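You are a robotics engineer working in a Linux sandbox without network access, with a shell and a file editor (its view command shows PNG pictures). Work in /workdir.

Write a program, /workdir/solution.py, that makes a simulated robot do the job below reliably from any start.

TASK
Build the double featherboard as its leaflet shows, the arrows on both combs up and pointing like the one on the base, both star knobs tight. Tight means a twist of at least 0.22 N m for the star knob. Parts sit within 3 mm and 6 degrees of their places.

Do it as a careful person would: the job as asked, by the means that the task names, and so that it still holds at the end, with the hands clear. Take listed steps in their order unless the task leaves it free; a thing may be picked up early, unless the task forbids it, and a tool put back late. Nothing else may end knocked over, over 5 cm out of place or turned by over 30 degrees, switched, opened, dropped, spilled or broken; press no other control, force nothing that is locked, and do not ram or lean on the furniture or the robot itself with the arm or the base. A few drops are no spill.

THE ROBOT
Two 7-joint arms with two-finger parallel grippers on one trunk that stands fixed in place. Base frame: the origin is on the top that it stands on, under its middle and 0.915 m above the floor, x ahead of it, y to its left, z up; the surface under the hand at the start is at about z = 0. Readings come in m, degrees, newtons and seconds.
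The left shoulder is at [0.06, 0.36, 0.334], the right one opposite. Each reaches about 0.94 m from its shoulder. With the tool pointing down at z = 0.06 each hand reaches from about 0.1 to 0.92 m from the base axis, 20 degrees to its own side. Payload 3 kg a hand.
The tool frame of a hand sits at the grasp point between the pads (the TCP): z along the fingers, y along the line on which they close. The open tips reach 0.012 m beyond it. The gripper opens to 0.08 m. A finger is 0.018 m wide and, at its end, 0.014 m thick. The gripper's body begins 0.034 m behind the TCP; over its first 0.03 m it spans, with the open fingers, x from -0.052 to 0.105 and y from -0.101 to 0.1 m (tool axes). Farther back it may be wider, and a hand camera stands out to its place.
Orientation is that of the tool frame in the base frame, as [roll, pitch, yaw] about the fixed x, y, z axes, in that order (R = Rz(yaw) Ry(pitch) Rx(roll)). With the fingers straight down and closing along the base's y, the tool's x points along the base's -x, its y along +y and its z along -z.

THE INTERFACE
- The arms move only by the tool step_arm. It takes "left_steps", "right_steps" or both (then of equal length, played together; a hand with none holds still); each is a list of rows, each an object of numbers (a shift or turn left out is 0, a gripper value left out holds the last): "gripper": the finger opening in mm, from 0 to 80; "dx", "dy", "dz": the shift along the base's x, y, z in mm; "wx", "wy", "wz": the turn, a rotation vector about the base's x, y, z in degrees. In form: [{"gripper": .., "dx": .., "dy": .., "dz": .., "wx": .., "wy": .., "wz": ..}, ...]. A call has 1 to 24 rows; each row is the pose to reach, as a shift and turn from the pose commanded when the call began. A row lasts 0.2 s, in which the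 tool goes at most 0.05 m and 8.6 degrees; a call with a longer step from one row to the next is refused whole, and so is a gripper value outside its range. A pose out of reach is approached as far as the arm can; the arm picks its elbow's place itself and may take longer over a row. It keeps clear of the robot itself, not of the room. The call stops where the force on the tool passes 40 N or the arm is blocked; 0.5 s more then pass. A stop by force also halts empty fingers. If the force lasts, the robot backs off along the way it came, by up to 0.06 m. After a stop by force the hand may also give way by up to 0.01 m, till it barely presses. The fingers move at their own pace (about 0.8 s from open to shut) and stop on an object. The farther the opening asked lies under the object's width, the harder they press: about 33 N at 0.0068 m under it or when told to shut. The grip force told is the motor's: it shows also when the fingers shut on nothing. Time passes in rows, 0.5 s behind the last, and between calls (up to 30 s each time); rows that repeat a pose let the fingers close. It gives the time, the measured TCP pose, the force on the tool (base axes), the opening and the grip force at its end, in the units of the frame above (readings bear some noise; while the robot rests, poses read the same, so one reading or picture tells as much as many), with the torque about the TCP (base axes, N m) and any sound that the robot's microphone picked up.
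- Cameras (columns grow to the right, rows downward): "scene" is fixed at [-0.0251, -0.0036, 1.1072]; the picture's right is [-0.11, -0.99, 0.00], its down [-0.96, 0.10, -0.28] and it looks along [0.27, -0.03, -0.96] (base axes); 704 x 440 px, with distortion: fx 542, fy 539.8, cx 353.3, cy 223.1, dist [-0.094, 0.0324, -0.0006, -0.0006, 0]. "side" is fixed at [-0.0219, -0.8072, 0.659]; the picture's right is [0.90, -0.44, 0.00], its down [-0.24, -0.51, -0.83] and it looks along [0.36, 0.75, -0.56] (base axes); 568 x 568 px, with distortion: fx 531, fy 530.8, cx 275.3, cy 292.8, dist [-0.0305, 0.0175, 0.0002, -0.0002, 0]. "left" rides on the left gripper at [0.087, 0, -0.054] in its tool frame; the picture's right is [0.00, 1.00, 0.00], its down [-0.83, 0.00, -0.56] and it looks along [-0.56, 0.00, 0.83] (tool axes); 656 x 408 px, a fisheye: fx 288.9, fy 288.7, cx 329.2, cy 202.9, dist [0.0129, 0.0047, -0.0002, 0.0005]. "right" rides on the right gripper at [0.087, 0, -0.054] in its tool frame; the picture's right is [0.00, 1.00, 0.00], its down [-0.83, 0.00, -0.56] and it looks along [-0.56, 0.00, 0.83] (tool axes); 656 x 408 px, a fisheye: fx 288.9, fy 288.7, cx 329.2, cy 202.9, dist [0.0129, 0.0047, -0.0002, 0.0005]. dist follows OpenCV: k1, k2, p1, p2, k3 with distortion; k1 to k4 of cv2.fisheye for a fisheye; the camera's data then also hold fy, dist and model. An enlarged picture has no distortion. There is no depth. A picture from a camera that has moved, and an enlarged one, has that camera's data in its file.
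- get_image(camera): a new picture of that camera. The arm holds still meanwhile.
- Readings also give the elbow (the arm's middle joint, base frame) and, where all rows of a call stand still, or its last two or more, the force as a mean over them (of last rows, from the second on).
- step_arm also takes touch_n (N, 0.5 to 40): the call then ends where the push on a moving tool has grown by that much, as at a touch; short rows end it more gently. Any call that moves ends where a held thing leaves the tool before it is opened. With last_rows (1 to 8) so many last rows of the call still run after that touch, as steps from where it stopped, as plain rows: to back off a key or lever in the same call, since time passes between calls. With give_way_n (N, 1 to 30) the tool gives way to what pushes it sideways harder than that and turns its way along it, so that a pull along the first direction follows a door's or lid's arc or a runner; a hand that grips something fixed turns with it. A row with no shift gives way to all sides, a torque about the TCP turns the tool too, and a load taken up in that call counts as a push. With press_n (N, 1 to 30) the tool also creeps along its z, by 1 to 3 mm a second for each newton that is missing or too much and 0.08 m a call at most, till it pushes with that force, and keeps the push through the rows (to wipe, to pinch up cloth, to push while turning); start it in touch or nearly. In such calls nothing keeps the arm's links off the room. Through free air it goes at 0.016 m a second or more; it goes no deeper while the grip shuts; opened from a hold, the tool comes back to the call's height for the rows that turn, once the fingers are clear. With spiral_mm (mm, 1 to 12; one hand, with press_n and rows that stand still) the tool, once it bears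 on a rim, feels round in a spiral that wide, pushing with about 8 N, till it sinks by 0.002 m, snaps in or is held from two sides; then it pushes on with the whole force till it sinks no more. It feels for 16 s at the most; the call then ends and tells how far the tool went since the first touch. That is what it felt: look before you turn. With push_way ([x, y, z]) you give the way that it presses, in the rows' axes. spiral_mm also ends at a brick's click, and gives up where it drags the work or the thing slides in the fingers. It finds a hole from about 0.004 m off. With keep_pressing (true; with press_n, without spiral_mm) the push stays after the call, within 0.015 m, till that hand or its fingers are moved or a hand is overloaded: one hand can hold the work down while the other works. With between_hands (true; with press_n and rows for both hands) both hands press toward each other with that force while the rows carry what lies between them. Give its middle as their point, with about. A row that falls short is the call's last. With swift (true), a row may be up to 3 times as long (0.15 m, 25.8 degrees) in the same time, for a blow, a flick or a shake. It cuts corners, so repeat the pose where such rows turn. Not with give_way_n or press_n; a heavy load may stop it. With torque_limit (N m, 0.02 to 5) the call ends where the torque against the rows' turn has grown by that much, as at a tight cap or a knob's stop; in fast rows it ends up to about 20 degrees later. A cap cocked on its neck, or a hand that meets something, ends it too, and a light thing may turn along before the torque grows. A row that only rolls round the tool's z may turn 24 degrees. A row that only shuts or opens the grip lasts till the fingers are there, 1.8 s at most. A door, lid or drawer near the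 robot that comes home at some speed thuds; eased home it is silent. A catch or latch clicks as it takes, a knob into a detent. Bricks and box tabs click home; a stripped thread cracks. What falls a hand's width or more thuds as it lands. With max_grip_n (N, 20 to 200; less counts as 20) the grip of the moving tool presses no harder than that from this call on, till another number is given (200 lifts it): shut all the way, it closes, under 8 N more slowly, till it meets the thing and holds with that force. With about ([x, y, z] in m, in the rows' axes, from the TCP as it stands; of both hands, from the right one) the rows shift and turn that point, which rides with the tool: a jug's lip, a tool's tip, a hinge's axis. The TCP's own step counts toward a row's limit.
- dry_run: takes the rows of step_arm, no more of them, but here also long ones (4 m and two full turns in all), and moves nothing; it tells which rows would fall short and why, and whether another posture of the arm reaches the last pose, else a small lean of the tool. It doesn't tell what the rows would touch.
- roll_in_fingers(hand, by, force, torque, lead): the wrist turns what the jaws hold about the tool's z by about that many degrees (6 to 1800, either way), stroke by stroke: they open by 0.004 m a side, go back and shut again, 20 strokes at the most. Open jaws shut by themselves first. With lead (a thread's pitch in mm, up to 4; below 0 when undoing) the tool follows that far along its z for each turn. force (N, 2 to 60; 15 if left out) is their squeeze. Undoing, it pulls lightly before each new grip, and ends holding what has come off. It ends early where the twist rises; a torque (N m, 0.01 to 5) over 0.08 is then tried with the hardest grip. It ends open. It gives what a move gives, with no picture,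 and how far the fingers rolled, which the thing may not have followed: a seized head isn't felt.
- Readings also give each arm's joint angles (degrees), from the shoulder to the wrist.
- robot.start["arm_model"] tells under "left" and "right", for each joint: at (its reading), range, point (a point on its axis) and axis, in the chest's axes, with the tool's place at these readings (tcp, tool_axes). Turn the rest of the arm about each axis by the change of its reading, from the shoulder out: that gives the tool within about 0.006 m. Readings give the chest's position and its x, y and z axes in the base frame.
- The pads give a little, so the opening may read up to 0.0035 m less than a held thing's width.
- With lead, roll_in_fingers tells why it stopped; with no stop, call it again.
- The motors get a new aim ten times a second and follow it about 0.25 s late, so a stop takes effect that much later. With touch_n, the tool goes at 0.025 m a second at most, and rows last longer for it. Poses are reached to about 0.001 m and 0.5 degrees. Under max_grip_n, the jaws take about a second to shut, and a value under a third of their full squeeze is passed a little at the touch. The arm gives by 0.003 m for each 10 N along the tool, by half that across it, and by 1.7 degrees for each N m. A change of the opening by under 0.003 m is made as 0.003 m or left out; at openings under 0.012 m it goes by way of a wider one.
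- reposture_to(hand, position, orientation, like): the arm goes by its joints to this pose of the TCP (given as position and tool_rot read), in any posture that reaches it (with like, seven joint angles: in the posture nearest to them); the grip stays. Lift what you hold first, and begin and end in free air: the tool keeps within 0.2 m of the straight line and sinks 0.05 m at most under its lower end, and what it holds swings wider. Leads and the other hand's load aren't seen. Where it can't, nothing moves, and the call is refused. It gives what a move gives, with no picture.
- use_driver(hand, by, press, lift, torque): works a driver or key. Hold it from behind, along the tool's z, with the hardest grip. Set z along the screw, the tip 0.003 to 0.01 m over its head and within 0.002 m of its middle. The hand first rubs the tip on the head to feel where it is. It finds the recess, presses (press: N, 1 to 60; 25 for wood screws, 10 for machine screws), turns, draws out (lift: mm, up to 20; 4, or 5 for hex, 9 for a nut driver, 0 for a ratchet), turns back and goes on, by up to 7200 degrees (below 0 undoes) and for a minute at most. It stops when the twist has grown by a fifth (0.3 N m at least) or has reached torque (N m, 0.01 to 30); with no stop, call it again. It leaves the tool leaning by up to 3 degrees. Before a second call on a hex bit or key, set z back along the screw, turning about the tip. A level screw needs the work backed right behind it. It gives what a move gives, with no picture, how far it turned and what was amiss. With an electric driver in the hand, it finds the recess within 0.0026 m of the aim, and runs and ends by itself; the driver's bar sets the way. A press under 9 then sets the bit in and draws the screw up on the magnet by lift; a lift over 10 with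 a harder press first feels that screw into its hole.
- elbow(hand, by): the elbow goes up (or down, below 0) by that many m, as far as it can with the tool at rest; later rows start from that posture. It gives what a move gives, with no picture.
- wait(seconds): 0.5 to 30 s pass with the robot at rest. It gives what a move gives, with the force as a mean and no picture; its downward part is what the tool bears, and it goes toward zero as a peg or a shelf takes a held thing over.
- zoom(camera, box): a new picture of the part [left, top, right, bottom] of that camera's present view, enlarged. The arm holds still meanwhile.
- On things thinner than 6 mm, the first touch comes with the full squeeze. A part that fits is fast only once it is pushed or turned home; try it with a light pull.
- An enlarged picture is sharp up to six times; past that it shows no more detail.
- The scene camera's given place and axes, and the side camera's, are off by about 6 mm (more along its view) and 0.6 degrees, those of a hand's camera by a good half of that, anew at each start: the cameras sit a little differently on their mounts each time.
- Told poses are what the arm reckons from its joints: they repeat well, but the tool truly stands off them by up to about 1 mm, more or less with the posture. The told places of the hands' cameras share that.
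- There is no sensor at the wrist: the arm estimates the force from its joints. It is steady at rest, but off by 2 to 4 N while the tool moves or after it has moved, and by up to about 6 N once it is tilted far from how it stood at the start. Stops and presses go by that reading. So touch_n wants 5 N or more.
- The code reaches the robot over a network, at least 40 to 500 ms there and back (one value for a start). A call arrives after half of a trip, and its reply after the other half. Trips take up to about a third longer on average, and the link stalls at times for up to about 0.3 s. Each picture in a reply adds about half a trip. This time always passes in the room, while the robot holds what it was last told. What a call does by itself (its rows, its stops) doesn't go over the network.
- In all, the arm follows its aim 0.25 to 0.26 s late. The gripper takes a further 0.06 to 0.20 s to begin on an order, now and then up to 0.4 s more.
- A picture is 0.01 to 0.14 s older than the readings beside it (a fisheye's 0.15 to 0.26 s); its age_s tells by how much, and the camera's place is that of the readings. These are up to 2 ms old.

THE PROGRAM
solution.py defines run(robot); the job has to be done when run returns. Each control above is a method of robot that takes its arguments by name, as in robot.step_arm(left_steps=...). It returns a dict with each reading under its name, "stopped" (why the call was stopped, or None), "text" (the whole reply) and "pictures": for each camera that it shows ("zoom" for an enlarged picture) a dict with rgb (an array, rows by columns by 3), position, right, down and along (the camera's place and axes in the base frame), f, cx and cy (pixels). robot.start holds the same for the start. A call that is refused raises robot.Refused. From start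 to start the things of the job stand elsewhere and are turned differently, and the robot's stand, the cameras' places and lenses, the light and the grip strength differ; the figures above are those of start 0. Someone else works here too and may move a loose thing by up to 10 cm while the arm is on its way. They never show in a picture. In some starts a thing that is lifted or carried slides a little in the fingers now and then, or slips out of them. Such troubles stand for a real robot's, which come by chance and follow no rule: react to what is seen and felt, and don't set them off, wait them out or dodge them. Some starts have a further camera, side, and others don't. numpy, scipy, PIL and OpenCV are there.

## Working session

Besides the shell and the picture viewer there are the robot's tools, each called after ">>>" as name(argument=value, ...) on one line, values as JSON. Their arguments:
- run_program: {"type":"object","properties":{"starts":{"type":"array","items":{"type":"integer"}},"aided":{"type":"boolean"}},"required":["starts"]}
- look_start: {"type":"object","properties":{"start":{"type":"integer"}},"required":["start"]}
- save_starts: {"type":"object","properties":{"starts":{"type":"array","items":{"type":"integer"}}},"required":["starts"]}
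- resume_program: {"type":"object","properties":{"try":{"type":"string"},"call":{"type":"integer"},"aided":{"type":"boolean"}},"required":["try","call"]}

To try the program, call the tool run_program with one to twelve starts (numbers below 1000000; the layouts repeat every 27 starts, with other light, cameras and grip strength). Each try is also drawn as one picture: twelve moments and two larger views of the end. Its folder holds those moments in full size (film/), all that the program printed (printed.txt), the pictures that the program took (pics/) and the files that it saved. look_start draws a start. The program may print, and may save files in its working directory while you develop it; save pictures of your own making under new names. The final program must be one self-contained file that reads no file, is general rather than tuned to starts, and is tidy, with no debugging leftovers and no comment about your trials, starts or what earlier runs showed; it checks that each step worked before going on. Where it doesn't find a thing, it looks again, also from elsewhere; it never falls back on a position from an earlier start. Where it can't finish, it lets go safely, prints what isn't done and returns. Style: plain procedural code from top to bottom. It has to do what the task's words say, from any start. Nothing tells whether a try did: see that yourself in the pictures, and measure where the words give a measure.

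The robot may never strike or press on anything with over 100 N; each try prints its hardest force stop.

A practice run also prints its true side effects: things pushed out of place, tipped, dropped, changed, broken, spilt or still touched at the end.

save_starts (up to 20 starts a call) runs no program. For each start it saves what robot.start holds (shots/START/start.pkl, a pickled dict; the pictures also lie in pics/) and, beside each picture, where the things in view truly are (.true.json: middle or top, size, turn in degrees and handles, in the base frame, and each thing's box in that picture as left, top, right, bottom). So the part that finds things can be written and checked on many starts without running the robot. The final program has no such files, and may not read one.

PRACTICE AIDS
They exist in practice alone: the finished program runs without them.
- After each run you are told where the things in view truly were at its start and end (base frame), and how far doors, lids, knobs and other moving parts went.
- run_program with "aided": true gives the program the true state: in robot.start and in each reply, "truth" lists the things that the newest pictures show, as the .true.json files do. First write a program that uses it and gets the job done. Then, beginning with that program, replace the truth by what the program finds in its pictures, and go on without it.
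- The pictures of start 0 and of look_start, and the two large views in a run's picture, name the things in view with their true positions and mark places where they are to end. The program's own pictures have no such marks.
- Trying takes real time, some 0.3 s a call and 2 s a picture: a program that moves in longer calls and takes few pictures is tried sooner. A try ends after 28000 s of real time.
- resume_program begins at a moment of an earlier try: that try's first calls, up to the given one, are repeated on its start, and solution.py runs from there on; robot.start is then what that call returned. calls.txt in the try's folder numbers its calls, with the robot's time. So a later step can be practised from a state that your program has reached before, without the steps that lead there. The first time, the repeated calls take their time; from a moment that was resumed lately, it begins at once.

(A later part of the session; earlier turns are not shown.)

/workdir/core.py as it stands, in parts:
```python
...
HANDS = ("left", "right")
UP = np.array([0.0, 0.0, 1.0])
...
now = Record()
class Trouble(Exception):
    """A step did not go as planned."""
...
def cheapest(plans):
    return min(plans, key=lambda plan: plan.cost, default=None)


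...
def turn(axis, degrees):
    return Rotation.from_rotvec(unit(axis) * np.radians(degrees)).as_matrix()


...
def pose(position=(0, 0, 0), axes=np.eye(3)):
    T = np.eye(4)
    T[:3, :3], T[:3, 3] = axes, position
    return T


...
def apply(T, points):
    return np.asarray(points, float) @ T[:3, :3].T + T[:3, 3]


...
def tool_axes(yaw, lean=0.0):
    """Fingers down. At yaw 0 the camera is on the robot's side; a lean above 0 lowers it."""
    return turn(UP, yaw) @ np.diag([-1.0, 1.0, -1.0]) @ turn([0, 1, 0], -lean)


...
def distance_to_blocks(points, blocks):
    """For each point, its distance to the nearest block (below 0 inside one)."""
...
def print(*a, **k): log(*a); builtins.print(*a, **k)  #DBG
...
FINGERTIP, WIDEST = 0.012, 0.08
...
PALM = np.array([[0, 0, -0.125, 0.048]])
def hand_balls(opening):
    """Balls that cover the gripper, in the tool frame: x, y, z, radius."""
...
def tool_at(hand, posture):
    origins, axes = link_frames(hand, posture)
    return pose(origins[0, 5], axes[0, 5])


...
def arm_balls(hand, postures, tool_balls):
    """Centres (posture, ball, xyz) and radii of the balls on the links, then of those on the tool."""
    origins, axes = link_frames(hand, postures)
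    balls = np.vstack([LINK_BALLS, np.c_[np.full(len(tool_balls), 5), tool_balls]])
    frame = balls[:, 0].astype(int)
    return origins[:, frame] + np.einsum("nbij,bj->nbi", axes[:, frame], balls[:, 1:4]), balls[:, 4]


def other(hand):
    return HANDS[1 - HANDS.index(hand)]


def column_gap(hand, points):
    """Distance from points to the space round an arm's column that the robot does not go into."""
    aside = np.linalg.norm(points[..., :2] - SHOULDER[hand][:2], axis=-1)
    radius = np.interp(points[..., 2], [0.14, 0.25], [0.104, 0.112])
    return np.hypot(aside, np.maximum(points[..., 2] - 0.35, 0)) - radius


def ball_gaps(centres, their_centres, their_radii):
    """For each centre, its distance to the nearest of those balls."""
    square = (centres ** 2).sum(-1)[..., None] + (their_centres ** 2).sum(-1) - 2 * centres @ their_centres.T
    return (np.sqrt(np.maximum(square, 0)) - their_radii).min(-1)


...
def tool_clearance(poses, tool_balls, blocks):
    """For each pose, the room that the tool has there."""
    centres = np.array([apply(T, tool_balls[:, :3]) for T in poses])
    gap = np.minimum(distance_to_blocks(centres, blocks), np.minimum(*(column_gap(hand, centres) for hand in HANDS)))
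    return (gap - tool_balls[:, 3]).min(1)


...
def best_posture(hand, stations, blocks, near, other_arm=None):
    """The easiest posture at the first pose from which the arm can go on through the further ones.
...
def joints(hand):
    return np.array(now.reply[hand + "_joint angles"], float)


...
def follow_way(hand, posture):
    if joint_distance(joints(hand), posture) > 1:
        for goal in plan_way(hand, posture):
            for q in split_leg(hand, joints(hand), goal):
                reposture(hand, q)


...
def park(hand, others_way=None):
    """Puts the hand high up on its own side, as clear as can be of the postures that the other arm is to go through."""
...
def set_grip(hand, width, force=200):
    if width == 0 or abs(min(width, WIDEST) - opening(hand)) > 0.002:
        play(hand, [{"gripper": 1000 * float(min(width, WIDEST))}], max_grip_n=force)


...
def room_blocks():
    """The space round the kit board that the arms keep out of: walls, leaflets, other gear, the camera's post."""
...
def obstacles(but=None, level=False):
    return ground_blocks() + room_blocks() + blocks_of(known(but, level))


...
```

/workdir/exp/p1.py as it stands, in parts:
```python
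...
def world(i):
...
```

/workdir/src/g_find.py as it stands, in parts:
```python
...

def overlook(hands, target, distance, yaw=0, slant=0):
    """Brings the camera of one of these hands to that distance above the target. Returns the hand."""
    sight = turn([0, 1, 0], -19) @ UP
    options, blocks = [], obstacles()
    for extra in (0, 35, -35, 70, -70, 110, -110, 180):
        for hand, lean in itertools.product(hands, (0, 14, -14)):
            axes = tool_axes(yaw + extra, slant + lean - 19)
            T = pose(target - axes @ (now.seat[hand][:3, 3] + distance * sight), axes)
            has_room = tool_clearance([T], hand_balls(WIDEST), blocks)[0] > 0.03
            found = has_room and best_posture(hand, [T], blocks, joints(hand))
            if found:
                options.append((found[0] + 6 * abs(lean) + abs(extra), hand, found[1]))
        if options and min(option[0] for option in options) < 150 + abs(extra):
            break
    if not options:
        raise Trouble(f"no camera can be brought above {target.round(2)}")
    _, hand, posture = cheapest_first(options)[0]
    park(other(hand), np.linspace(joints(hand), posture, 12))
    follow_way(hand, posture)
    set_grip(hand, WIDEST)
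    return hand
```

>>> run_program(starts=[212,213,214,215,216,217,218,219,220,221,222,223])

```text
start 212: the program crashed; ended at 33 s after 19 calls; force stops 0; side effects: none; picture: runs/048_start212/film.png
truly, at the start (base frame, m): maple featherboard comb middle [0.285, 0.234, 0.027], turned -90.0 degrees; aluminium spacer middle [0.183, -0.298, 0.011], turned 89.0 degrees; brass washer middle [0.27, -0.235, 0.021], turned -180.0 degrees; maple featherboard comb middle [0.415, 0.234, 0.027], turned -90.0 degrees; aluminium spacer middle [0.389, -0.393, 0.01], turned 55.0 degrees; brass washer middle [0.36, -0.235, 0.021], turned -180.0 degrees; star knob middle [0.335, -0.302, 0.024], turned 71.0 degrees; star knob middle [0.44, -0.033, 0.024], turned 104.0 degrees; featherboard leaflet middle [0.63, 0.249, 0.133], turned -90.0 degrees; trivet leaflet middle [0.631, -0.2, 0.133], turned -90.0 degrees; steel bench weight middle [0.32, -0.641, 0.101], turned -90.0 degrees; blue kit board middle [0.36, 0.0, 0.01], turned -90.0 degrees; ear defenders middle [0.58, -0.516, 0.041], turned -90.0 degrees; dowel box lid middle [0.32, -0.641, 0.068], turned -96.0 degrees; fixings box latch middle [0.464, -0.691, 0.141], turned to 0.0 degrees (shut 0.0, open 100.0); featherboard base middle [0.287, 0.0, 0.051], turned -90.0 degrees
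truly, at the end (base frame, m): maple featherboard comb middle [0.285, 0.234, 0.027], turned -90.0 degrees; aluminium spacer middle [0.183, -0.298, 0.011], turned 89.0 degrees; brass washer middle [0.27, -0.235, 0.021], turned -180.0 degrees; maple featherboard comb middle [0.415, 0.234, 0.027], turned -90.0 degrees; aluminium spacer middle [0.389, -0.393, 0.01], turned 55.0 degrees; brass washer middle [0.36, -0.235, 0.021], turned -180.0 degrees; star knob middle [0.335, -0.302, 0.024], turned 71.0 degrees; star knob middle [0.44, -0.033, 0.024], turned 104.0 degrees; trivet leaflet middle [0.631, -0.2, 0.133], turned -90.0 degrees; featherboard leaflet middle [0.63, 0.249, 0.133], turned -90.0 degrees
truly, parts that move: fixings box latch turns from 0 (shut) to 100 (open) degrees: 0 at the start, 0 to 0 on the way, 0 at the end
At the lower comb: no camera can be brought above [ 0.18 -0.3   0.01]
Traceback (most recent call last):
  File "solution.py", line 2342, in run
    work_at(place)
    ~~~~~~~^^^^^^^
  File "solution.py", line 2313, in work_at
    attempt(tighten if place.name in now.fitted else bring_part, place)
    ~~~~~~~^^^^^^^^^^^^^^^^^^^^^^^^^^^^^^^^^^^^^^^^^^^^^^^^^^^^^^^^^^^^
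  File "solution.py", line 2304, in attempt
    return task(place)
  File "solution.py", line 2289, in take_stock
    target, bases = np.r_[now.spot[:2], BOARD_TOP], lying("base")
                          ~~~~~~~~^^^^
TypeError: 'NoneType' object is not subscriptable

start 213: the program ran to its end; ended at 972 s after 556 calls; force stops 0; side effects: none; picture: runs/048_start213/film.png
truly, at the start (base frame, m): maple featherboard comb middle [0.285, 0.234, 0.027], turned -90.0 degrees; aluminium spacer middle [0.192, -0.107, 0.01], turned 74.0 degrees; brass washer middle [0.27, -0.235, 0.021], turned 180.0 degrees; maple featherboard comb middle [0.415, 0.234, 0.027], turned -90.0 degrees; aluminium spacer middle [0.456, -0.117, 0.022], turned 13.0 degrees; brass washer middle [0.36, -0.235, 0.021], turned 180.0 degrees; star knob middle [0.207, -0.264, 0.024], turned 12.0 degrees; star knob middle [0.229, -0.17, 0.024], turned -164.0 degrees; featherboard leaflet middle [0.631, 0.24, 0.133], turned -90.0 degrees; trivet leaflet middle [0.631, -0.2, 0.133], turned -90.0 degrees; ear defenders middle [0.58, -0.516, 0.041], turned -90.0 degrees; blue kit board middle [0.36, 0.0, 0.01], turned -90.0 degrees; fixings box latch middle [0.464, -0.691, 0.141], turned to 0.0 degrees (shut 0.0, open 100.0); featherboard base middle [0.287, 0.0, 0.051], turned -90.0 degrees
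truly, at the end (base frame, m): maple featherboard comb middle [0.325, -0.001, 0.035], turned -91.0 degrees; aluminium spacer middle [0.31, -0.046, 0.052], turned 133.0 degrees; brass washer middle [0.31, 0.044, 0.077], turned -176.0 degrees; maple featherboard comb middle [0.326, -0.002, 0.069], turned -92.0 degrees; aluminium spacer middle [0.311, 0.044, 0.052], turned -63.0 degrees; brass washer middle [0.31, -0.045, 0.077], turned -129.0 degrees; star knob middle [0.311, 0.044, 0.09], turned -50.0 degrees; star knob middle [0.31, -0.046, 0.09], turned 168.0 degrees; fixings box latch middle [0.464, -0.691, 0.141], turned to 0.0 degrees (shut 0.0, open 100.0); steel bench weight middle [0.32, -0.641, 0.101], turned -90.0 degrees; ear defenders middle [0.58, -0.516, 0.041], turned -90.0 degrees; dowel box lid middle [0.32, -0.641, 0.068], turned -96.0 degrees; featherboard leaflet middle [0.631, 0.24, 0.133], turned -90.0 degrees; trivet leaflet middle [0.631, -0.2, 0.133], turned -90.0 degrees; dowel box middle [0.32, -0.641, 0.03], turned -96.0 degrees
truly, parts that move: fixings box latch turns from 0 (shut) to 100 (open) degrees: 0 at the start, 0 to 0 on the way, 0 at the end
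At the second spacer: the left hand got no proper hold of a spacer
The featherboard is built and both knobs are tight.

start 214: the program ran to its end; ended at 818 s after 497 calls; force stops 0; side effects: none; picture: runs/048_start214/film.png
truly, at the start (base frame, m): maple featherboard comb middle [0.235, 0.284, 0.027], turned -90.0 degrees; aluminium spacer middle [0.144, -0.121, 0.01], turned 168.0 degrees; brass washer middle [0.22, -0.185, 0.021], turned 180.0 degrees; maple featherboard comb middle [0.365, 0.284, 0.027], turned -90.0 degrees; aluminium spacer middle [0.441, -0.083, 0.022], turned -3.0 degrees; brass washer middle [0.31, -0.185, 0.021], turned 180.0 degrees; star knob middle [0.282, -0.399, 0.012], turned 141.0 degrees; star knob middle [0.391, -0.201, 0.024], turned -29.0 degrees; ear defenders middle [0.53, -0.466, 0.041], turned -90.0 degrees; trivet leaflet middle [0.581, -0.15, 0.133], turned -90.0 degrees; featherboard leaflet middle [0.581, 0.29, 0.133], turned -90.0 degrees; fixings box latch middle [0.414, -0.641, 0.141], turned to 0.0 degrees (shut 0.0, open 100.0); hinge middle [0.48, -0.695, 0.093], turned -90.0 degrees; steel bench weight middle [0.27, -0.591, 0.101], turned -90.0 degrees; dowel box lid middle [0.27, -0.591, 0.068], turned -96.0 degrees; dowel box middle [0.27, -0.591, 0.03], turned -96.0 degrees
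truly, at the end (base frame, m): maple featherboard comb middle [0.277, 0.048, 0.035], turned -91.0 degrees; aluminium spacer middle [0.26, 0.005, 0.052], turned 167.0 degrees; brass washer middle [0.261, 0.095, 0.077], turned -159.0 degrees; maple featherboard comb middle [0.276, 0.049, 0.069], turned -92.0 degrees; aluminium spacer middle [0.262, 0.095, 0.052], turned -48.0 degrees; brass washer middle [0.26, 0.005, 0.077], turned 168.0 degrees; star knob middle [0.262, 0.094, 0.09], turned 9.0 degrees; star knob middle [0.26, 0.004, 0.09], turned 131.0 degrees; fixings box latch middle [0.414, -0.641, 0.141], turned to 0.0 degrees (shut 0.0, open 100.0); ear defenders middle [0.53, -0.466, 0.041], turned -90.0 degrees; featherboard leaflet middle [0.581, 0.29, 0.133], turned -90.0 degrees; steel bench weight middle [0.27, -0.591, 0.101], turned -90.0 degrees; dowel box lid middle [0.27, -0.591, 0.068], turned -96.0 degrees; hinge middle [0.48, -0.695, 0.093], turned -90.0 degrees; dowel box middle [0.27, -0.591, 0.03], turned -96.0 degrees; trivet leaflet middle [0.581, -0.15, 0.133], turned -90.0 degrees
truly, parts that move: fixings box latch turns from 0 (shut) to 100 (open) degrees: 0 at the start, 0 to 0 on the way, 0 at the end
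The featherboard is built and both knobs are tight.

start 215: the program ran to its end; ended at 820 s after 500 calls; force stops 0; side effects: none; picture: runs/048_start215/film.png
truly, at the start (base frame, m): maple featherboard comb middle [0.285, 0.234, 0.027], turned -90.0 degrees; aluminium spacer middle [0.401, -0.092, 0.022], turned 145.0 degrees; brass washer middle [0.27, -0.235, 0.021], turned -180.0 degrees; maple featherboard comb middle [0.415, 0.234, 0.027], turned -90.0 degrees; aluminium spacer middle [0.484, 0.095, 0.022], turned -78.0 degrees; brass washer middle [0.36, -0.235, 0.021], turned -180.0 degrees; star knob middle [0.458, -0.2, 0.024], turned 5.0 degrees; star knob middle [0.194, -0.174, 0.012], turned -80.0 degrees; featherboard leaflet middle [0.631, 0.24, 0.133], turned -90.0 degrees; trivet leaflet middle [0.631, -0.2, 0.133], turned -90.0 degrees; ear defenders middle [0.58, -0.516, 0.041], turned -90.0 degrees; blue kit board middle [0.36, 0.0, 0.01], turned -90.0 degrees; featherboard base middle [0.287, 0.0, 0.051], turned -90.0 degrees; steel bench weight middle [0.32, -0.641, 0.101], turned -90.0 degrees
truly, at the end (base frame, m): maple featherboard comb middle [0.325, -0.001, 0.035], turned -90.0 degrees; aluminium spacer middle [0.31, -0.045, 0.052], turned 130.0 degrees; brass washer middle [0.31, 0.045, 0.077], turned 166.0 degrees; maple featherboard comb middle [0.325, -0.001, 0.069], turned -91.0 degrees; aluminium spacer middle [0.31, 0.045, 0.052], turned -124.0 degrees; brass washer middle [0.31, -0.045, 0.077], turned 138.0 degrees; star knob middle [0.311, -0.045, 0.09], turned -172.0 degrees; star knob middle [0.311, 0.045, 0.09], turned -130.0 degrees; fixings box latch middle [0.464, -0.691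, 0.141], turned to 0.0 degrees (shut 0.0, open 100.0); steel bench weight middle [0.32, -0.641, 0.101], turned -90.0 degrees; ear defenders middle [0.58, -0.516, 0.041], turned -90.0 degrees; dowel box lid middle [0.32, -0.641, 0.068], turned -96.0 degrees; featherboard leaflet middle [0.631, 0.24, 0.133], turned -90.0 degrees; trivet leaflet middle [0.631, -0.2, 0.133], turned -90.0 degrees; dowel box middle [0.32, -0.641, 0.03], turned -96.0 degrees
truly, parts that move: fixings box latch turns from 0 (shut) to 100 (open) degrees: 0 at the start, 0 to 0 on the way, 0 at the end
The featherboard is built and both knobs are tight.

start 216: the program ran to its end; ended at 991 s after 568 calls; force stops 0; side effects: none; picture: runs/048_start216/film.png
truly, at the start (base frame, m): maple featherboard comb middle [0.285, 0.234, 0.027], turned -90.0 degrees; aluminium spacer middle [0.45, -0.34, 0.022], turned -113.0 degrees; brass washer middle [0.27, -0.235, 0.021], turned 180.0 degrees; maple featherboard comb middle [0.415, 0.234, 0.027], turned -90.0 degrees; aluminium spacer middle [0.311, -0.369, 0.022], turned -108.0 degrees; brass washer middle [0.36, -0.235, 0.021], turned 180.0 degrees; star knob middle [0.211, -0.208, 0.024], turned -163.0 degrees; star knob middle [0.367, -0.086, 0.024], turned 94.0 degrees; featherboard leaflet middle [0.638, 0.24, 0.133], turned -91.0 degrees; ear defenders middle [0.58, -0.516, 0.041], turned -90.0 degrees; fixings box latch middle [0.464, -0.691, 0.141], turned to 0.0 degrees (shut 0.0, open 100.0); steel bench weight middle [0.32, -0.641, 0.101], turned -90.0 degrees; trivet leaflet middle [0.631, -0.2, 0.133], turned -90.0 degrees; dowel box lid middle [0.32, -0.641, 0.068], turned -96.0 degrees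; dowel box middle [0.32, -0.641, 0.03], turned -96.0 degrees; blue kit board middle [0.36, 0.0, 0.01], turned -90.0 degrees
truly, at the end (base frame, m): maple featherboard comb middle [0.325, -0.002, 0.035], turned -91.0 degrees; aluminium spacer middle [0.31, 0.044, 0.052], turned -83.0 degrees; brass washer middle [0.31, 0.044, 0.077], turned 178.0 degrees; maple featherboard comb middle [0.326, -0.003, 0.069], turned -93.0 degrees; aluminium spacer middle [0.31, -0.046, 0.052], turned -136.0 degrees; brass washer middle [0.309, -0.045, 0.077], turned -58.0 degrees; star knob middle [0.31, 0.044, 0.09], turned 167.0 degrees; star knob middle [0.31, -0.046, 0.09], turned -125.0 degrees; fixings box latch middle [0.464, -0.691, 0.141], turned to 0.0 degrees (shut 0.0, open 100.0); steel bench weight middle [0.32, -0.641, 0.101], turned -90.0 degrees; ear defenders middle [0.58, -0.516, 0.041], turned -90.0 degrees; dowel box lid middle [0.32, -0.641, 0.068], turned -96.0 degrees; featherboard leaflet middle [0.638, 0.24, 0.133], turned -91.0 degrees; trivet leaflet middle [0.631, -0.2, 0.133], turned -90.0 degrees; dowel box middle [0.32, -0.641, 0.03], turned -96.0 degrees
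truly, parts that move: fixings box latch turns from 0 (shut) to 100 (open) degrees: 0 at the start, 0 to 0 on the way, 0 at the end
At the second spacer: the left hand got no proper hold of a spacer
The featherboard is built and both knobs are tight.

start 217: the program ran to its end; ended at 1005 s after 561 calls; force stops 0; side effects: none; picture: runs/048_start217/film.png
truly, at the start (base frame, m): maple featherboard comb middle [0.285, 0.234, 0.027], turned -90.0 degrees; aluminium spacer middle [0.211, -0.323, 0.022], turned -127.0 degrees; brass washer middle [0.27, -0.235, 0.021], turned 180.0 degrees; maple featherboard comb middle [0.415, 0.234, 0.027], turned -90.0 degrees; aluminium spacer middle [0.463, -0.011, 0.022], turned 173.0 degrees; brass washer middle [0.36, -0.235, 0.021], turned 180.0 degrees; star knob middle [0.364, -0.393, 0.012], turned 167.0 degrees; star knob middle [0.453, -0.073, 0.024], turned -97.0 degrees; featherboard leaflet middle [0.631, 0.24, 0.133], turned -90.0 degrees; ear defenders middle [0.58, -0.516, 0.041], turned -90.0 degrees; fixings box latch middle [0.464, -0.691, 0.141], turned to 0.0 degrees (shut 0.0, open 100.0); trivet leaflet middle [0.631, -0.2, 0.133], turned -90.0 degrees; steel bench weight middle [0.32, -0.641, 0.101], turned -90.0 degrees; dowel box lid middle [0.32, -0.641, 0.068], turned -96.0 degrees; hinge middle [0.53, -0.745, 0.093], turned -90.0 degrees; dowel box middle [0.32, -0.641, 0.03], turned -96.0 degrees
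truly, at the end (base frame, m): maple featherboard comb middle [0.327, 0.003, 0.035], turned -90.0 degrees; aluminium spacer middle [0.313, -0.042, 0.052], turned 9.0 degrees; brass washer middle [0.312, 0.048, 0.077], turned 147.0 degrees; maple featherboard comb middle [0.327, 0.002, 0.069], turned -90.0 degrees; aluminium spacer middle [0.312, 0.049, 0.052], turned 143.0 degrees; brass washer middle [0.312, -0.041, 0.077], turned 105.0 degrees; star knob middle [0.312, 0.048, 0.09], turned 86.0 degrees; star knob middle [0.313, -0.042, 0.09], turned -116.0 degrees; fixings box latch middle [0.464, -0.691, 0.141], turned to 0.0 degrees (shut 0.0, open 100.0); steel bench weight middle [0.32, -0.641, 0.101], turned -90.0 degrees; ear defenders middle [0.58, -0.516, 0.041], turned -90.0 degrees; dowel box lid middle [0.32, -0.641, 0.068], turned -96.0 degrees; featherboard leaflet middle [0.631, 0.24, 0.133], turned -90.0 degrees; trivet leaflet middle [0.631, -0.2, 0.133], turned -90.0 degrees; dowel box middle [0.32, -0.641, 0.03], turned -96.0 degrees
truly, parts that move: fixings box latch turns from 0 (shut) to 100 (open) degrees: 0 at the start, 0 to 0 on the way, 0 at the end
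At the first knob: a knob slipped out of the right hand
At the first knob: the knob is not where it was
The featherboard is built and both knobs are tight.

start 218: the program ran to its end; ended at 845 s after 479 calls; force stops 0; side effects: none; picture: runs/048_start218/film.png
truly, at the start (base frame, m): maple featherboard comb middle [0.285, 0.234, 0.027], turned -90.0 degrees; aluminium spacer middle [0.488, 0.09, 0.022], turned -10.0 degrees; brass washer middle [0.27, -0.235, 0.021], turned 180.0 degrees; maple featherboard comb middle [0.415, 0.234, 0.027], turned -90.0 degrees; aluminium spacer middle [0.379, 0.124, 0.022], turned 119.0 degrees; brass washer middle [0.36, -0.235, 0.021], turned 180.0 degrees; star knob middle [0.304, -0.286, 0.024], turned -104.0 degrees; star knob middle [0.419, -0.235, 0.024], turned -52.0 degrees; featherboard leaflet middle [0.631, 0.24, 0.133], turned -90.0 degrees; trivet leaflet middle [0.631, -0.2, 0.133], turned -90.0 degrees; blue kit board middle [0.36, 0.0, 0.01], turned -90.0 degrees; featherboard base middle [0.287, 0.0, 0.051], turned -90.0 degrees; ear defenders middle [0.58, -0.516, 0.041], turned -90.0 degrees
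truly, at the end (base frame, m): maple featherboard comb middle [0.326, -0.002, 0.035], turned -90.0 degrees; aluminium spacer middle [0.311, -0.047, 0.052], turned 34.0 degrees; brass washer middle [0.311, 0.044, 0.077], turned 179.0 degrees; maple featherboard comb middle [0.327, -0.002, 0.069], turned -92.0 degrees; aluminium spacer middle [0.311, 0.044, 0.052], turned 179.0 degrees; brass washer middle [0.31, -0.046, 0.077], turned -120.0 degrees; star knob middle [0.311, -0.046, 0.09], turned -134.0 degrees; star knob middle [0.312, 0.044, 0.09], turned 129.0 degrees; fixings box latch middle [0.464, -0.691, 0.141], turned to 0.0 degrees (shut 0.0, open 100.0); steel bench weight middle [0.32, -0.641, 0.101], turned -90.0 degrees; ear defenders middle [0.58, -0.516, 0.041], turned -90.0 degrees; dowel box lid middle [0.32, -0.641, 0.068], turned -96.0 degrees; featherboard leaflet middle [0.631, 0.24, 0.133], turned -90.0 degrees; trivet leaflet middle [0.631, -0.2, 0.133], turned -90.0 degrees; dowel box middle [0.32, -0.641, 0.03], turned -96.0 degrees
truly, parts that move: fixings box latch turns from 0 (shut) to 100 (open) degrees: 0 at the start, 0 to 0 on the way, 0 at the end
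The featherboard is built and both knobs are tight.

start 219: the program ran to its end; ended at 936 s after 561 calls; force stops 0; side effects: none; picture: runs/048_start219/film.png
truly, at the start (base frame, m): maple featherboard comb middle [0.235, 0.284, 0.027], turned -90.0 degrees; aluminium spacer middle [0.169, 0.116, 0.022], turned -87.0 degrees; brass washer middle [0.22, -0.185, 0.021], turned 180.0 degrees; maple featherboard comb middle [0.365, 0.284, 0.027], turned -90.0 degrees; aluminium spacer middle [0.332, -0.081, 0.022], turned 117.0 degrees; brass washer middle [0.31, -0.185, 0.021], turned 180.0 degrees; star knob middle [0.266, -0.37, 0.018], turned 76.0 degrees; star knob middle [0.384, -0.023, 0.024], turned -150.0 degrees; featherboard leaflet middle [0.581, 0.29, 0.133], turned -90.0 degrees; trivet leaflet middle [0.581, -0.15, 0.133], turned -90.0 degrees; ear defenders middle [0.53, -0.466, 0.041], turned -90.0 degrees; blue kit board middle [0.31, 0.05, 0.01], turned -90.0 degrees; fixings box latch middle [0.414, -0.641, 0.141], turned to 0.0 degrees (shut 0.0, open 100.0); steel bench weight middle [0.27, -0.591, 0.101], turned -90.0 degrees; dowel box lid middle [0.27, -0.591, 0.068], turned -96.0 degrees; featherboard base middle [0.237, 0.05, 0.051], turned -90.0 degrees
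truly, at the end (base frame, m): maple featherboard comb middle [0.277, 0.049, 0.035], turned -91.0 degrees; aluminium spacer middle [0.262, 0.005, 0.052], turned -118.0 degrees; brass washer middle [0.264, 0.095, 0.077], turned 140.0 degrees; maple featherboard comb middle [0.279, 0.048, 0.069], turned -92.0 degrees; aluminium spacer middle [0.264, 0.095, 0.052], turned 145.0 degrees; brass washer middle [0.262, 0.006, 0.077], turned -32.0 degrees; star knob middle [0.264, 0.095, 0.09], turned -148.0 degrees; star knob middle [0.262, 0.005, 0.09], turned 161.0 degrees; fixings box latch middle [0.414, -0.641, 0.141], turned to 0.0 degrees (shut 0.0, open 100.0); ear defenders middle [0.53, -0.466, 0.041], turned -90.0 degrees; featherboard leaflet middle [0.581, 0.29, 0.133], turned -90.0 degrees; steel bench weight middle [0.27, -0.591, 0.101], turned -90.0 degrees; dowel box lid middle [0.27, -0.591, 0.068], turned -96.0 degrees; hinge middle [0.48, -0.695, 0.093], turned -90.0 degrees; dowel box middle [0.27, -0.591, 0.03], turned -96.0 degrees; trivet leaflet middle [0.581, -0.15, 0.133], turned -90.0 degrees
truly, parts that move: fixings box latch turns from 0 (shut) to 100 (open) degrees: 0 at the start, 0 to 0 on the way, 0 at the end
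At the second knob: the knob is not where it was
The featherboard is built and both knobs are tight.

start 220: the program ran to its end; ended at 836 s after 515 calls; force stops 0; side effects: none; picture: runs/048_start220/film.png
truly, at the start (base frame, m): maple featherboard comb middle [0.235, 0.334, 0.027], turned -90.0 degrees; aluminium spacer middle [0.338, 0.028, 0.022], turned 109.0 degrees; brass washer middle [0.22, -0.135, 0.021], turned 180.0 degrees; maple featherboard comb middle [0.365, 0.334, 0.027], turned -90.0 degrees; aluminium spacer middle [0.332, 0.082, 0.022], turned -38.0 degrees; brass washer middle [0.31, -0.135, 0.021], turned 180.0 degrees; star knob middle [0.372, -0.037, 0.024], turned 39.0 degrees; star knob middle [0.184, -0.055, 0.024], turned -38.0 degrees; featherboard leaflet middle [0.584, 0.34, 0.133], turned -91.0 degrees; trivet leaflet middle [0.581, -0.1, 0.133], turned -90.0 degrees; blue kit board middle [0.31, 0.1, 0.01], turned -90.0 degrees; featherboard base middle [0.237, 0.1, 0.051], turned -90.0 degrees; ear defenders middle [0.53, -0.416, 0.041], turned -90.0 degrees
truly, at the end (base frame, m): maple featherboard comb middle [0.275, 0.1, 0.035], turned -91.0 degrees; aluminium spacer middle [0.261, 0.146, 0.052], turned 64.0 degrees; brass washer middle [0.26, 0.145, 0.077], turned -1.0 degrees; maple featherboard comb middle [0.276, 0.099, 0.069], turned -92.0 degrees; aluminium spacer middle [0.26, 0.055, 0.052], turned -22.0 degrees; brass washer middle [0.26, 0.056, 0.077], turned 22.0 degrees; star knob middle [0.261, 0.145, 0.09], turned -152.0 degrees; star knob middle [0.26, 0.055, 0.09], turned 137.0 degrees; fixings box latch middle [0.414, -0.591, 0.141], turned to 0.0 degrees (shut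 0.0, open 100.0); steel bench weight middle [0.27, -0.541, 0.101], turned -90.0 degrees; featherboard leaflet middle [0.584, 0.34, 0.133], turned -91.0 degrees; ear defenders middle [0.53, -0.416, 0.041], turned -90.0 degrees; dowel box lid middle [0.27, -0.541, 0.068], turned -96.0 degrees; hinge middle [0.48, -0.645, 0.093], turned -90.0 degrees; fixings box lid middle [0.48, -0.741, 0.15], turned -90.0 degrees; dowel box middle [0.27, -0.541, 0.03], turned -96.0 degrees
truly, parts that move: fixings box latch turns from 0 (shut) to 100 (open) degrees: 0 at the start, 0 to 0 on the way, 0 at the end
The featherboard is built and both knobs are tight.

start 221: the program ran to its end; ended at 978 s after 519 calls; force stops 0; side effects: none; picture: runs/048_start221/film.png
truly, at the start (base frame, m): maple featherboard comb middle [0.235, 0.284, 0.027], turned -90.0 degrees; aluminium spacer middle [0.455, -0.032, 0.022], turned 143.0 degrees; brass washer middle [0.22, -0.185, 0.021], turned 180.0 degrees; maple featherboard comb middle [0.365, 0.284, 0.027], turned -90.0 degrees; aluminium spacer middle [0.313, -0.287, 0.022], turned 113.0 degrees; brass washer middle [0.31, -0.185, 0.021], turned 180.0 degrees; star knob middle [0.393, -0.298, 0.024], turned 76.0 degrees; star knob middle [0.446, -0.088, 0.024], turned -107.0 degrees; trivet leaflet middle [0.581, -0.15, 0.133], turned -90.0 degrees; featherboard leaflet middle [0.581, 0.29, 0.133], turned -90.0 degrees; ear defenders middle [0.53, -0.466, 0.041], turned -90.0 degrees; blue kit board middle [0.31, 0.05, 0.01], turned -90.0 degrees; fixings box latch middle [0.414, -0.641, 0.141], turned to 0.0 degrees (shut 0.0, open 100.0); steel bench weight middle [0.27, -0.591, 0.101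], turned -90.0 degrees; featherboard base middle [0.237, 0.05, 0.051], turned -90.0 degrees; dowel box lid middle [0.27, -0.591, 0.068], turned -96.0 degrees
truly, at the end (base frame, m): maple featherboard comb middle [0.274, 0.053, 0.035], turned -90.0 degrees; aluminium spacer middle [0.259, 0.008, 0.052], turned 112.0 degrees; brass washer middle [0.259, 0.008, 0.077], turned -75.0 degrees; maple featherboard comb middle [0.275, 0.051, 0.069], turned -91.0 degrees; aluminium spacer middle [0.259, 0.098, 0.052], turned -3.0 degrees; brass washer middle [0.26, 0.098, 0.077], turned 151.0 degrees; star knob middle [0.259, 0.098, 0.09], turned -87.0 degrees; star knob middle [0.26, 0.008, 0.09], turned 71.0 degrees; fixings box latch middle [0.414, -0.641, 0.141], turned to 0.0 degrees (shut 0.0, open 100.0); ear defenders middle [0.53, -0.466, 0.041], turned -90.0 degrees; featherboard leaflet middle [0.581, 0.29, 0.133], turned -90.0 degrees; steel bench weight middle [0.27, -0.591, 0.101], turned -90.0 degrees; dowel box lid middle [0.27, -0.591, 0.068], turned -96.0 degrees; hinge middle [0.48, -0.695, 0.093], turned -90.0 degrees; dowel box middle [0.27, -0.591, 0.03], turned -96.0 degrees; trivet leaflet middle [0.581, -0.15, 0.133], turned -90.0 degrees
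truly, parts that move: fixings box latch turns from 0 (shut) to 100 (open) degrees: 0 at the start, 0 to 0 on the way, 0 at the end
At the first spacer: the left hand got no proper hold of a spacer
The featherboard is built and both knobs are tight.

start 222: the program ran to its end; ended at 965 s after 587 calls; force stops 0; side effects: none; picture: runs/048_start222/film.png
truly, at the start (base frame, m): maple featherboard comb middle [0.285, 0.234, 0.027], turned -90.0 degrees; aluminium spacer middle [0.335, -0.404, 0.011], turned -175.0 degrees; brass washer middle [0.27, -0.235, 0.021], turned 180.0 degrees; maple featherboard comb middle [0.415, 0.234, 0.027], turned -90.0 degrees; aluminium spacer middle [0.414, 0.112, 0.022], turned -52.0 degrees; brass washer middle [0.36, -0.235, 0.021], turned 180.0 degrees; star knob middle [0.431, -0.274, 0.024], turned 50.0 degrees; star knob middle [0.241, -0.317, 0.024], turned 80.0 degrees; featherboard leaflet middle [0.631, 0.245, 0.133], turned -89.0 degrees; trivet leaflet middle [0.631, -0.2, 0.133], turned -90.0 degrees; ear defenders middle [0.58, -0.516, 0.041], turned -90.0 degrees; fixings box latch middle [0.464, -0.691, 0.141], turned to 0.0 degrees (shut 0.0, open 100.0); steel bench weight middle [0.32, -0.641, 0.101], turned -90.0 degrees; blue kit board middle [0.36, 0.0, 0.01], turned -90.0 degrees; dowel box lid middle [0.32, -0.641, 0.068], turned -96.0 degrees
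truly, at the end (base frame, m): maple featherboard comb middle [0.326, 0.0, 0.035], turned -90.0 degrees; aluminium spacer middle [0.31, -0.044, 0.052], turned 60.0 degrees; brass washer middle [0.31, -0.043, 0.077], turned 124.0 degrees; maple featherboard comb middle [0.325, 0.0, 0.069], turned -91.0 degrees; aluminium spacer middle [0.31, 0.046, 0.052], turned -38.0 degrees; brass washer middle [0.31, 0.046, 0.077], turned 175.0 degrees; star knob middle [0.31, -0.044, 0.09], turned 172.0 degrees; star knob middle [0.31, 0.046, 0.09], turned -107.0 degrees; fixings box latch middle [0.464, -0.691, 0.141], turned to 0.0 degrees (shut 0.0, open 100.0); steel bench weight middle [0.32, -0.641, 0.101], turned -90.0 degrees; ear defenders middle [0.58, -0.516, 0.041], turned -90.0 degrees; dowel box lid middle [0.32, -0.641, 0.068], turned -96.0 degrees; featherboard leaflet middle [0.631, 0.245, 0.133], turned -89.0 degrees; trivet leaflet middle [0.631, -0.2, 0.133], turned -90.0 degrees; dowel box middle [0.32, -0.641, 0.03], turned -96.0 degrees
truly, parts that move: fixings box latch turns from 0 (shut) to 100 (open) degrees: 0 at the start, 0 to 0 on the way, 0 at the end
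At the second spacer: the right hand got no proper hold of a spacer
At the second knob: the left arm has no room where it is to go
The featherboard is built and both knobs are tight.

start 223: the program ran to its end; ended at 786 s after 490 calls; force stops 0; side effects: none; picture: runs/048_start223/film.png
truly, at the start (base frame, m): maple featherboard comb middle [0.285, 0.334, 0.027], turned -90.0 degrees; aluminium spacer middle [0.319, -0.016, 0.022], turned 31.0 degrees; brass washer middle [0.27, -0.135, 0.021], turned 180.0 degrees; maple featherboard comb middle [0.415, 0.334, 0.027], turned -90.0 degrees; aluminium spacer middle [0.325, 0.229, 0.022], turned 37.0 degrees; brass washer middle [0.36, -0.135, 0.021], turned 180.0 degrees; star knob middle [0.239, -0.27, 0.024], turned -1.0 degrees; star knob middle [0.433, 0.012, 0.024], turned 38.0 degrees; featherboard leaflet middle [0.638, 0.361, 0.133], turned -91.0 degrees; trivet leaflet middle [0.631, -0.1, 0.133], turned -90.0 degrees; blue kit board middle [0.36, 0.1, 0.01], turned -90.0 degrees; featherboard base middle [0.287, 0.1, 0.051], turned -90.0 degrees
truly, at the end (base frame, m): maple featherboard comb middle [0.324, 0.099, 0.035], turned -89.0 degrees; aluminium spacer middle [0.31, 0.055, 0.052], turned 76.0 degrees; brass washer middle [0.308, 0.144, 0.077], turned 180.0 degrees; maple featherboard comb middle [0.324, 0.099, 0.069], turned -91.0 degrees; aluminium spacer middle [0.308, 0.145, 0.052], turned -68.0 degrees; brass washer middle [0.31, 0.055, 0.077], turned 140.0 degrees; star knob middle [0.31, 0.055, 0.09], turned 115.0 degrees; star knob middle [0.309, 0.145, 0.09], turned -163.0 degrees; fixings box latch middle [0.464, -0.591, 0.141], turned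 to 0.0 degrees (shut 0.0, open 100.0); steel bench weight middle [0.32, -0.541, 0.101], turned -90.0 degrees; dowel box lid middle [0.32, -0.541, 0.068], turned -96.0 degrees; ear defenders middle [0.58, -0.416, 0.041], turned -90.0 degrees; featherboard leaflet middle [0.638, 0.361, 0.133], turned -91.0 degrees; dowel box middle [0.32, -0.541, 0.03], turned -96.0 degrees; fixings box lid middle [0.53, -0.741, 0.15], turned -90.0 degrees; clear fixings box middle [0.524, -0.74, 0.111], turned -90.0 degrees
truly, parts that move: fixings box latch turns from 0 (shut) to 100 (open) degrees: 0 at the start, 0 to 0 on the way, 0 at the end
The featherboard is built and both knobs are tight.
```

```bash
cd /workdir; python3 - <<'EOF'
import re
p='/workdir/src/g_find.py'; s=open(p).read()
old=s[s.index('def overlook('):]
new='''def plan_overlooking(hands, target, distance, yaw, slant):
    """The hand and posture that best have a camera that far from the target, turned and slanted about so. Or None."""
    sight = turn([0, 1, 0], -19) @ UP
    plans, blocks = [], obstacles()
    for extra in (0, 35, -35, 70, -70, 110, -110, 180):
        for hand, lean in itertools.product(hands, (0, 14, -14)):
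            axes = tool_axes(yaw + extra, slant + lean - 19)
            T = pose(target - axes @ (now.seat[hand][:3, 3] + distance * sight), axes)
            has_room = tool_clearance([T], hand_balls(WIDEST), blocks)[0] > 0.03
            found = has_room and best_posture(hand, [T], blocks, joints(hand))
            if found:
                plans.append(Record(cost=found[0] + 6 * abs(lean) + abs(extra), hand=hand, posture=found[1]))
        if plans and cheapest(plans).cost < 150 + abs(extra):
            break
    return cheapest(plans)


def overlook(hands, target, distance, yaw=0, slant=0):
    """Brings the camera of one of these hands above the target, at that distance if it can. Returns the hand."""
    for farther, steeper in itertools.product((0, 0.06, 0.12, -0.06, 0.2), (0, -20, 25)):
        plan = plan_overlooking(hands, target, distance + farther, yaw, slant - steeper)
        if plan:
            park(other(plan.hand), np.linspace(joints(plan.hand), plan.posture, 12))
            follow_way(plan.hand, plan.posture)
            set_grip(plan.hand, WIDEST)
            return plan.hand
    raise Trouble(f"no camera can be brought above {target.round(2)}")
'''
open(p,'w').write(s.replace(old,new))
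EOF
python3 build.py; cd exp; cat > ov1.py <<'EOF'
from p1 import *
i,dist,slant=int(sys.argv[1]),float(sys.argv[2]),float(sys.argv[3])
world(i); print('board',now.board[:3,3],dist,slant)
ys=np.arange(0.5,-0.56,-0.05)
for x in np.arange(0.5,0.04,-0.05):
    row=''
    for y in ys:
        t=np.array([x,y+now.board[1,3],0.012])
        if min(column_gap(h,t) for h in HANDS)<0 or distance_to_blocks(t[None],room_blocks())[0]<0: row+='  #'; continue
        for k,(f,s) in enumerate(itertools.product((0,0.06,0.12,-0.06,0.2),(0,-20,25))):
            if plan_overlooking(HANDS,t,dist+f,0,slant-s): break
        else: k='X'
        row+=f'{k if k else ".":>3}'
    print(f'{x:.2f}',row,flush=True)
EOF
export OMP_NUM_THREADS=1 OPENBLAS_NUM_THREADS=1; (timeout 500 python3 ov1.py 23 0.19 20 > a.txt & timeout 500 python3 ov1.py 23 0.38 0 > b.txt; wait); cat a.txt b.txt
```

```text
board [0.36 0.   0.  ] 0.19 20.0
0.50   .  .  .  .  .  .  .  .  .  .  .  .  .  .  .  .  .  .  .  #  #  #
0.45   .  .  .  .  .  .  .  .  .  .  .  .  .  .  .  .  .  .  .  .  .  1
0.40   .  .  .  .  .  .  .  .  .  .  .  .  .  .  .  .  .  .  .  .  .  1
0.35   .  .  .  .  .  .  .  .  .  .  .  .  .  .  .  .  .  .  .  .  .  1
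0.30   .  .  .  .  .  .  .  .  .  .  .  .  .  .  .  .  .  .  .  .  .  2
0.25   2  .  .  .  .  .  .  .  .  .  .  .  .  .  .  .  .  .  .  .  1  1
0.20   2  1  1  1  1  .  .  .  .  .  .  .  .  .  .  .  1  1  1  1  2  4
0.15   5  2  #  #  2  1  .  .  .  .  .  .  .  .  .  1  2  #  #  2  5  3
0.10   X  #  #  #  #  1  1  .  .  .  .  .  .  .  1  1  #  #  #  #  1  1
0.05  13  #  #  #  #  5  2  2  .  #  #  #  .  2  2  5  #  #  #  #  1  1
board [0.36 0.   0.  ] 0.38 0.0
0.50   .  .  .  .  .  .  .  .  .  .  .  .  .  .  .  .  .  .  .  #  #  #
0.45   .  .  .  .  .  .  .  .  .  .  .  .  .  .  .  .  .  .  .  .  .  .
0.40   .  .  .  .  .  .  .  .  .  .  .  .  .  .  .  .  .  .  .  .  .  .
0.35   .  .  .  .  .  .  .  .  .  .  .  .  .  .  .  .  .  .  .  .  .  .
0.30   .  .  .  .  .  .  .  .  .  .  .  .  .  .  .  .  .  .  .  .  .  .
0.25   .  .  .  .  .  .  .  .  .  .  .  .  .  .  .  .  .  .  .  .  .  .
0.20   .  .  .  .  .  .  .  .  .  .  .  .  .  .  .  .  .  .  .  .  .  .
0.15   .  .  #  #  .  .  .  .  .  .  .  .  .  .  .  .  .  #  #  .  .  .
0.10   2  #  #  #  #  .  .  .  .  .  .  .  .  .  .  .  #  #  #  #  .  .
0.05   2  #  #  #  #  .  .  .  .  #  #  #  .  .  .  .  #  #  #  #  .  .
```

```bash
cd /workdir; python3 - <<'EOF'
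p='/workdir/src/g_find.py'; s=open(p).read()
s=s.replace("for farther, steeper in itertools.product((0, 0.06, 0.12, -0.06, 0.2), (0, -20, 25)):","for farther, lower_by in itertools.product((0, 0.06, 0.12, -0.06, 0.2), (0, 20, -25)):").replace("yaw, slant - steeper)","yaw, slant + lower_by)")
open(p,'w').write(s)
EOF
python3 build.py; cd exp; cat > ov2.py <<'EOF'
from p1 import *
i,dist,slant=int(sys.argv[1]),float(sys.argv[2]),float(sys.argv[3])
world(i); print('board',now.board[:3,3],dist,slant)
ys=np.arange(-0.15,-0.56,-0.03)
for x in np.arange(0.3,0.04,-0.03):
    row=''
    for y in ys:
        t=np.array([x,y+now.board[1,3],0.012])
        if min(column_gap(h,t) for h in HANDS)<0 or distance_to_blocks(t[None],room_blocks())[0]<0: row+='      #'; continue
        for k,(f,s) in enumerate(itertools.product((0,0.06,0.12,-0.06,0.2),(0,20,-25))):
            p=plan_overlooking(HANDS,t,dist+f,0,slant+s)
            if p: break
        if not p: row+='      X'; continue
        cam=apply(tool_at(p.hand,p.posture),now.seat[p.hand][:3,3]); line=np.linspace(t,cam,30)
        g=min(column_gap(h,line).min() for h in HANDS)
        c,r=arm_balls(p.hand,p.posture,PALM); a=ball_gaps(line,c[0][:-1],r[:-1]).min()
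        row+=f' {p.hand[0]}{min(99,1000*g):3.0f}{"A" if a<0 else " "}{"B" if distance_to_blocks(line,room_blocks()).min()<0 else " "}'
    print(f'{x:.2f}',row,flush=True)
EOF
export OMP_NUM_THREADS=1 OPENBLAS_NUM_THREADS=1; (timeout 500 python3 ov2.py 23 0.19 20 > a.txt & timeout 500 python3 ov2.py 23 0.38 0 > b.txt; wait); cat a.txt b.txt
```

```text
board [0.36 0.   0.  ] 0.19 20.0
0.30  l 99   l 99   l 99   l 99   l 89   l 77   l 70   r 99   r 99   r 99   r 99   r 99   r 99   r 99  
0.27  l 99   l 99   l 99   l 81   l 63   r 91   l 63   l 86   r 84   r 91   r 99   r 99   r 75   r 75  
0.24  l 99   l 99   l 81   l 59   l 75   l 63   l 54   l 56   l 60   l 70   l 84   r 61   r 99   r 99  
0.21  l 99   l 91   l 65   l 69   l 71   l 58   l 49   r 46   r 49   r 58   r 71   r 88   r 99   r 99  
0.18  l 99   l 98   l 72   l 66   l 46   l 30   l 20   l 16   r 20   r 30   r 46   r 66   r 88   r 99  
0.15  l 99   l 85   l 57   l 46   l 23   r  4        #      #      # r  4   r 23   l 46   r 71   r 97  
0.12  l 99   l 66   l 58   l 30   l  4        #      #      #      #      # r  4   r 30   r 58   r 86  
0.09  l 99   l 78   l 49   l 20        #      #      #      #      #      #      # r 20   r 49   r 78  
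0.06  l 99   l 76   l 46   l 16        #      #      #      #      #      #      # r 16   r 46   r 76  
board [0.36 0.   0.  ] 0.38 0.0
0.30  r 99   r 99   r 99   r 99   r 99   r 99   r 99   r 99   r 99   r 99   r 99   r 99   r 99   r 99  
0.27  r 99   r 99   r 99   r 99   r 99   r 99   r 99   r 98   r 99   r 99   r 99   r 99   r 99   r 99  
0.24  r 99   r 99   r 99   r 99   r 89   r 78   r 70   r 68   r 70   r 78   r 89   r 99   r 99   r 99  
0.21  r 99   r 99   r 99   r 80   r 63   r 50   r 41   r 38   r 41   r 50   r 63   r 80   r 99   r 99  
0.18  r 99   r 99   r 80   l 58   r 46   r 30   r 20   r 16   r 20   r 30   r 46   r 58   r 80   r 99  
0.15  r 99   l 89   l 63   r 46   r 23   r  4        #      #      # r  4   r 23   r 46   r 63   r 89  
0.12  r 99   l 78   r 58   r 30   r  4        #      #      #      #      # r  4   r 30   r 58   r 78  
0.09  l 99   r 78   r 49   r 20        #      #      #      #      #      #      # r 20   r 49   r 78  
0.06  r 99   r 76   l 46   r 16        #      #      #      #      #      #      # r 16   r 46   r 76  
```

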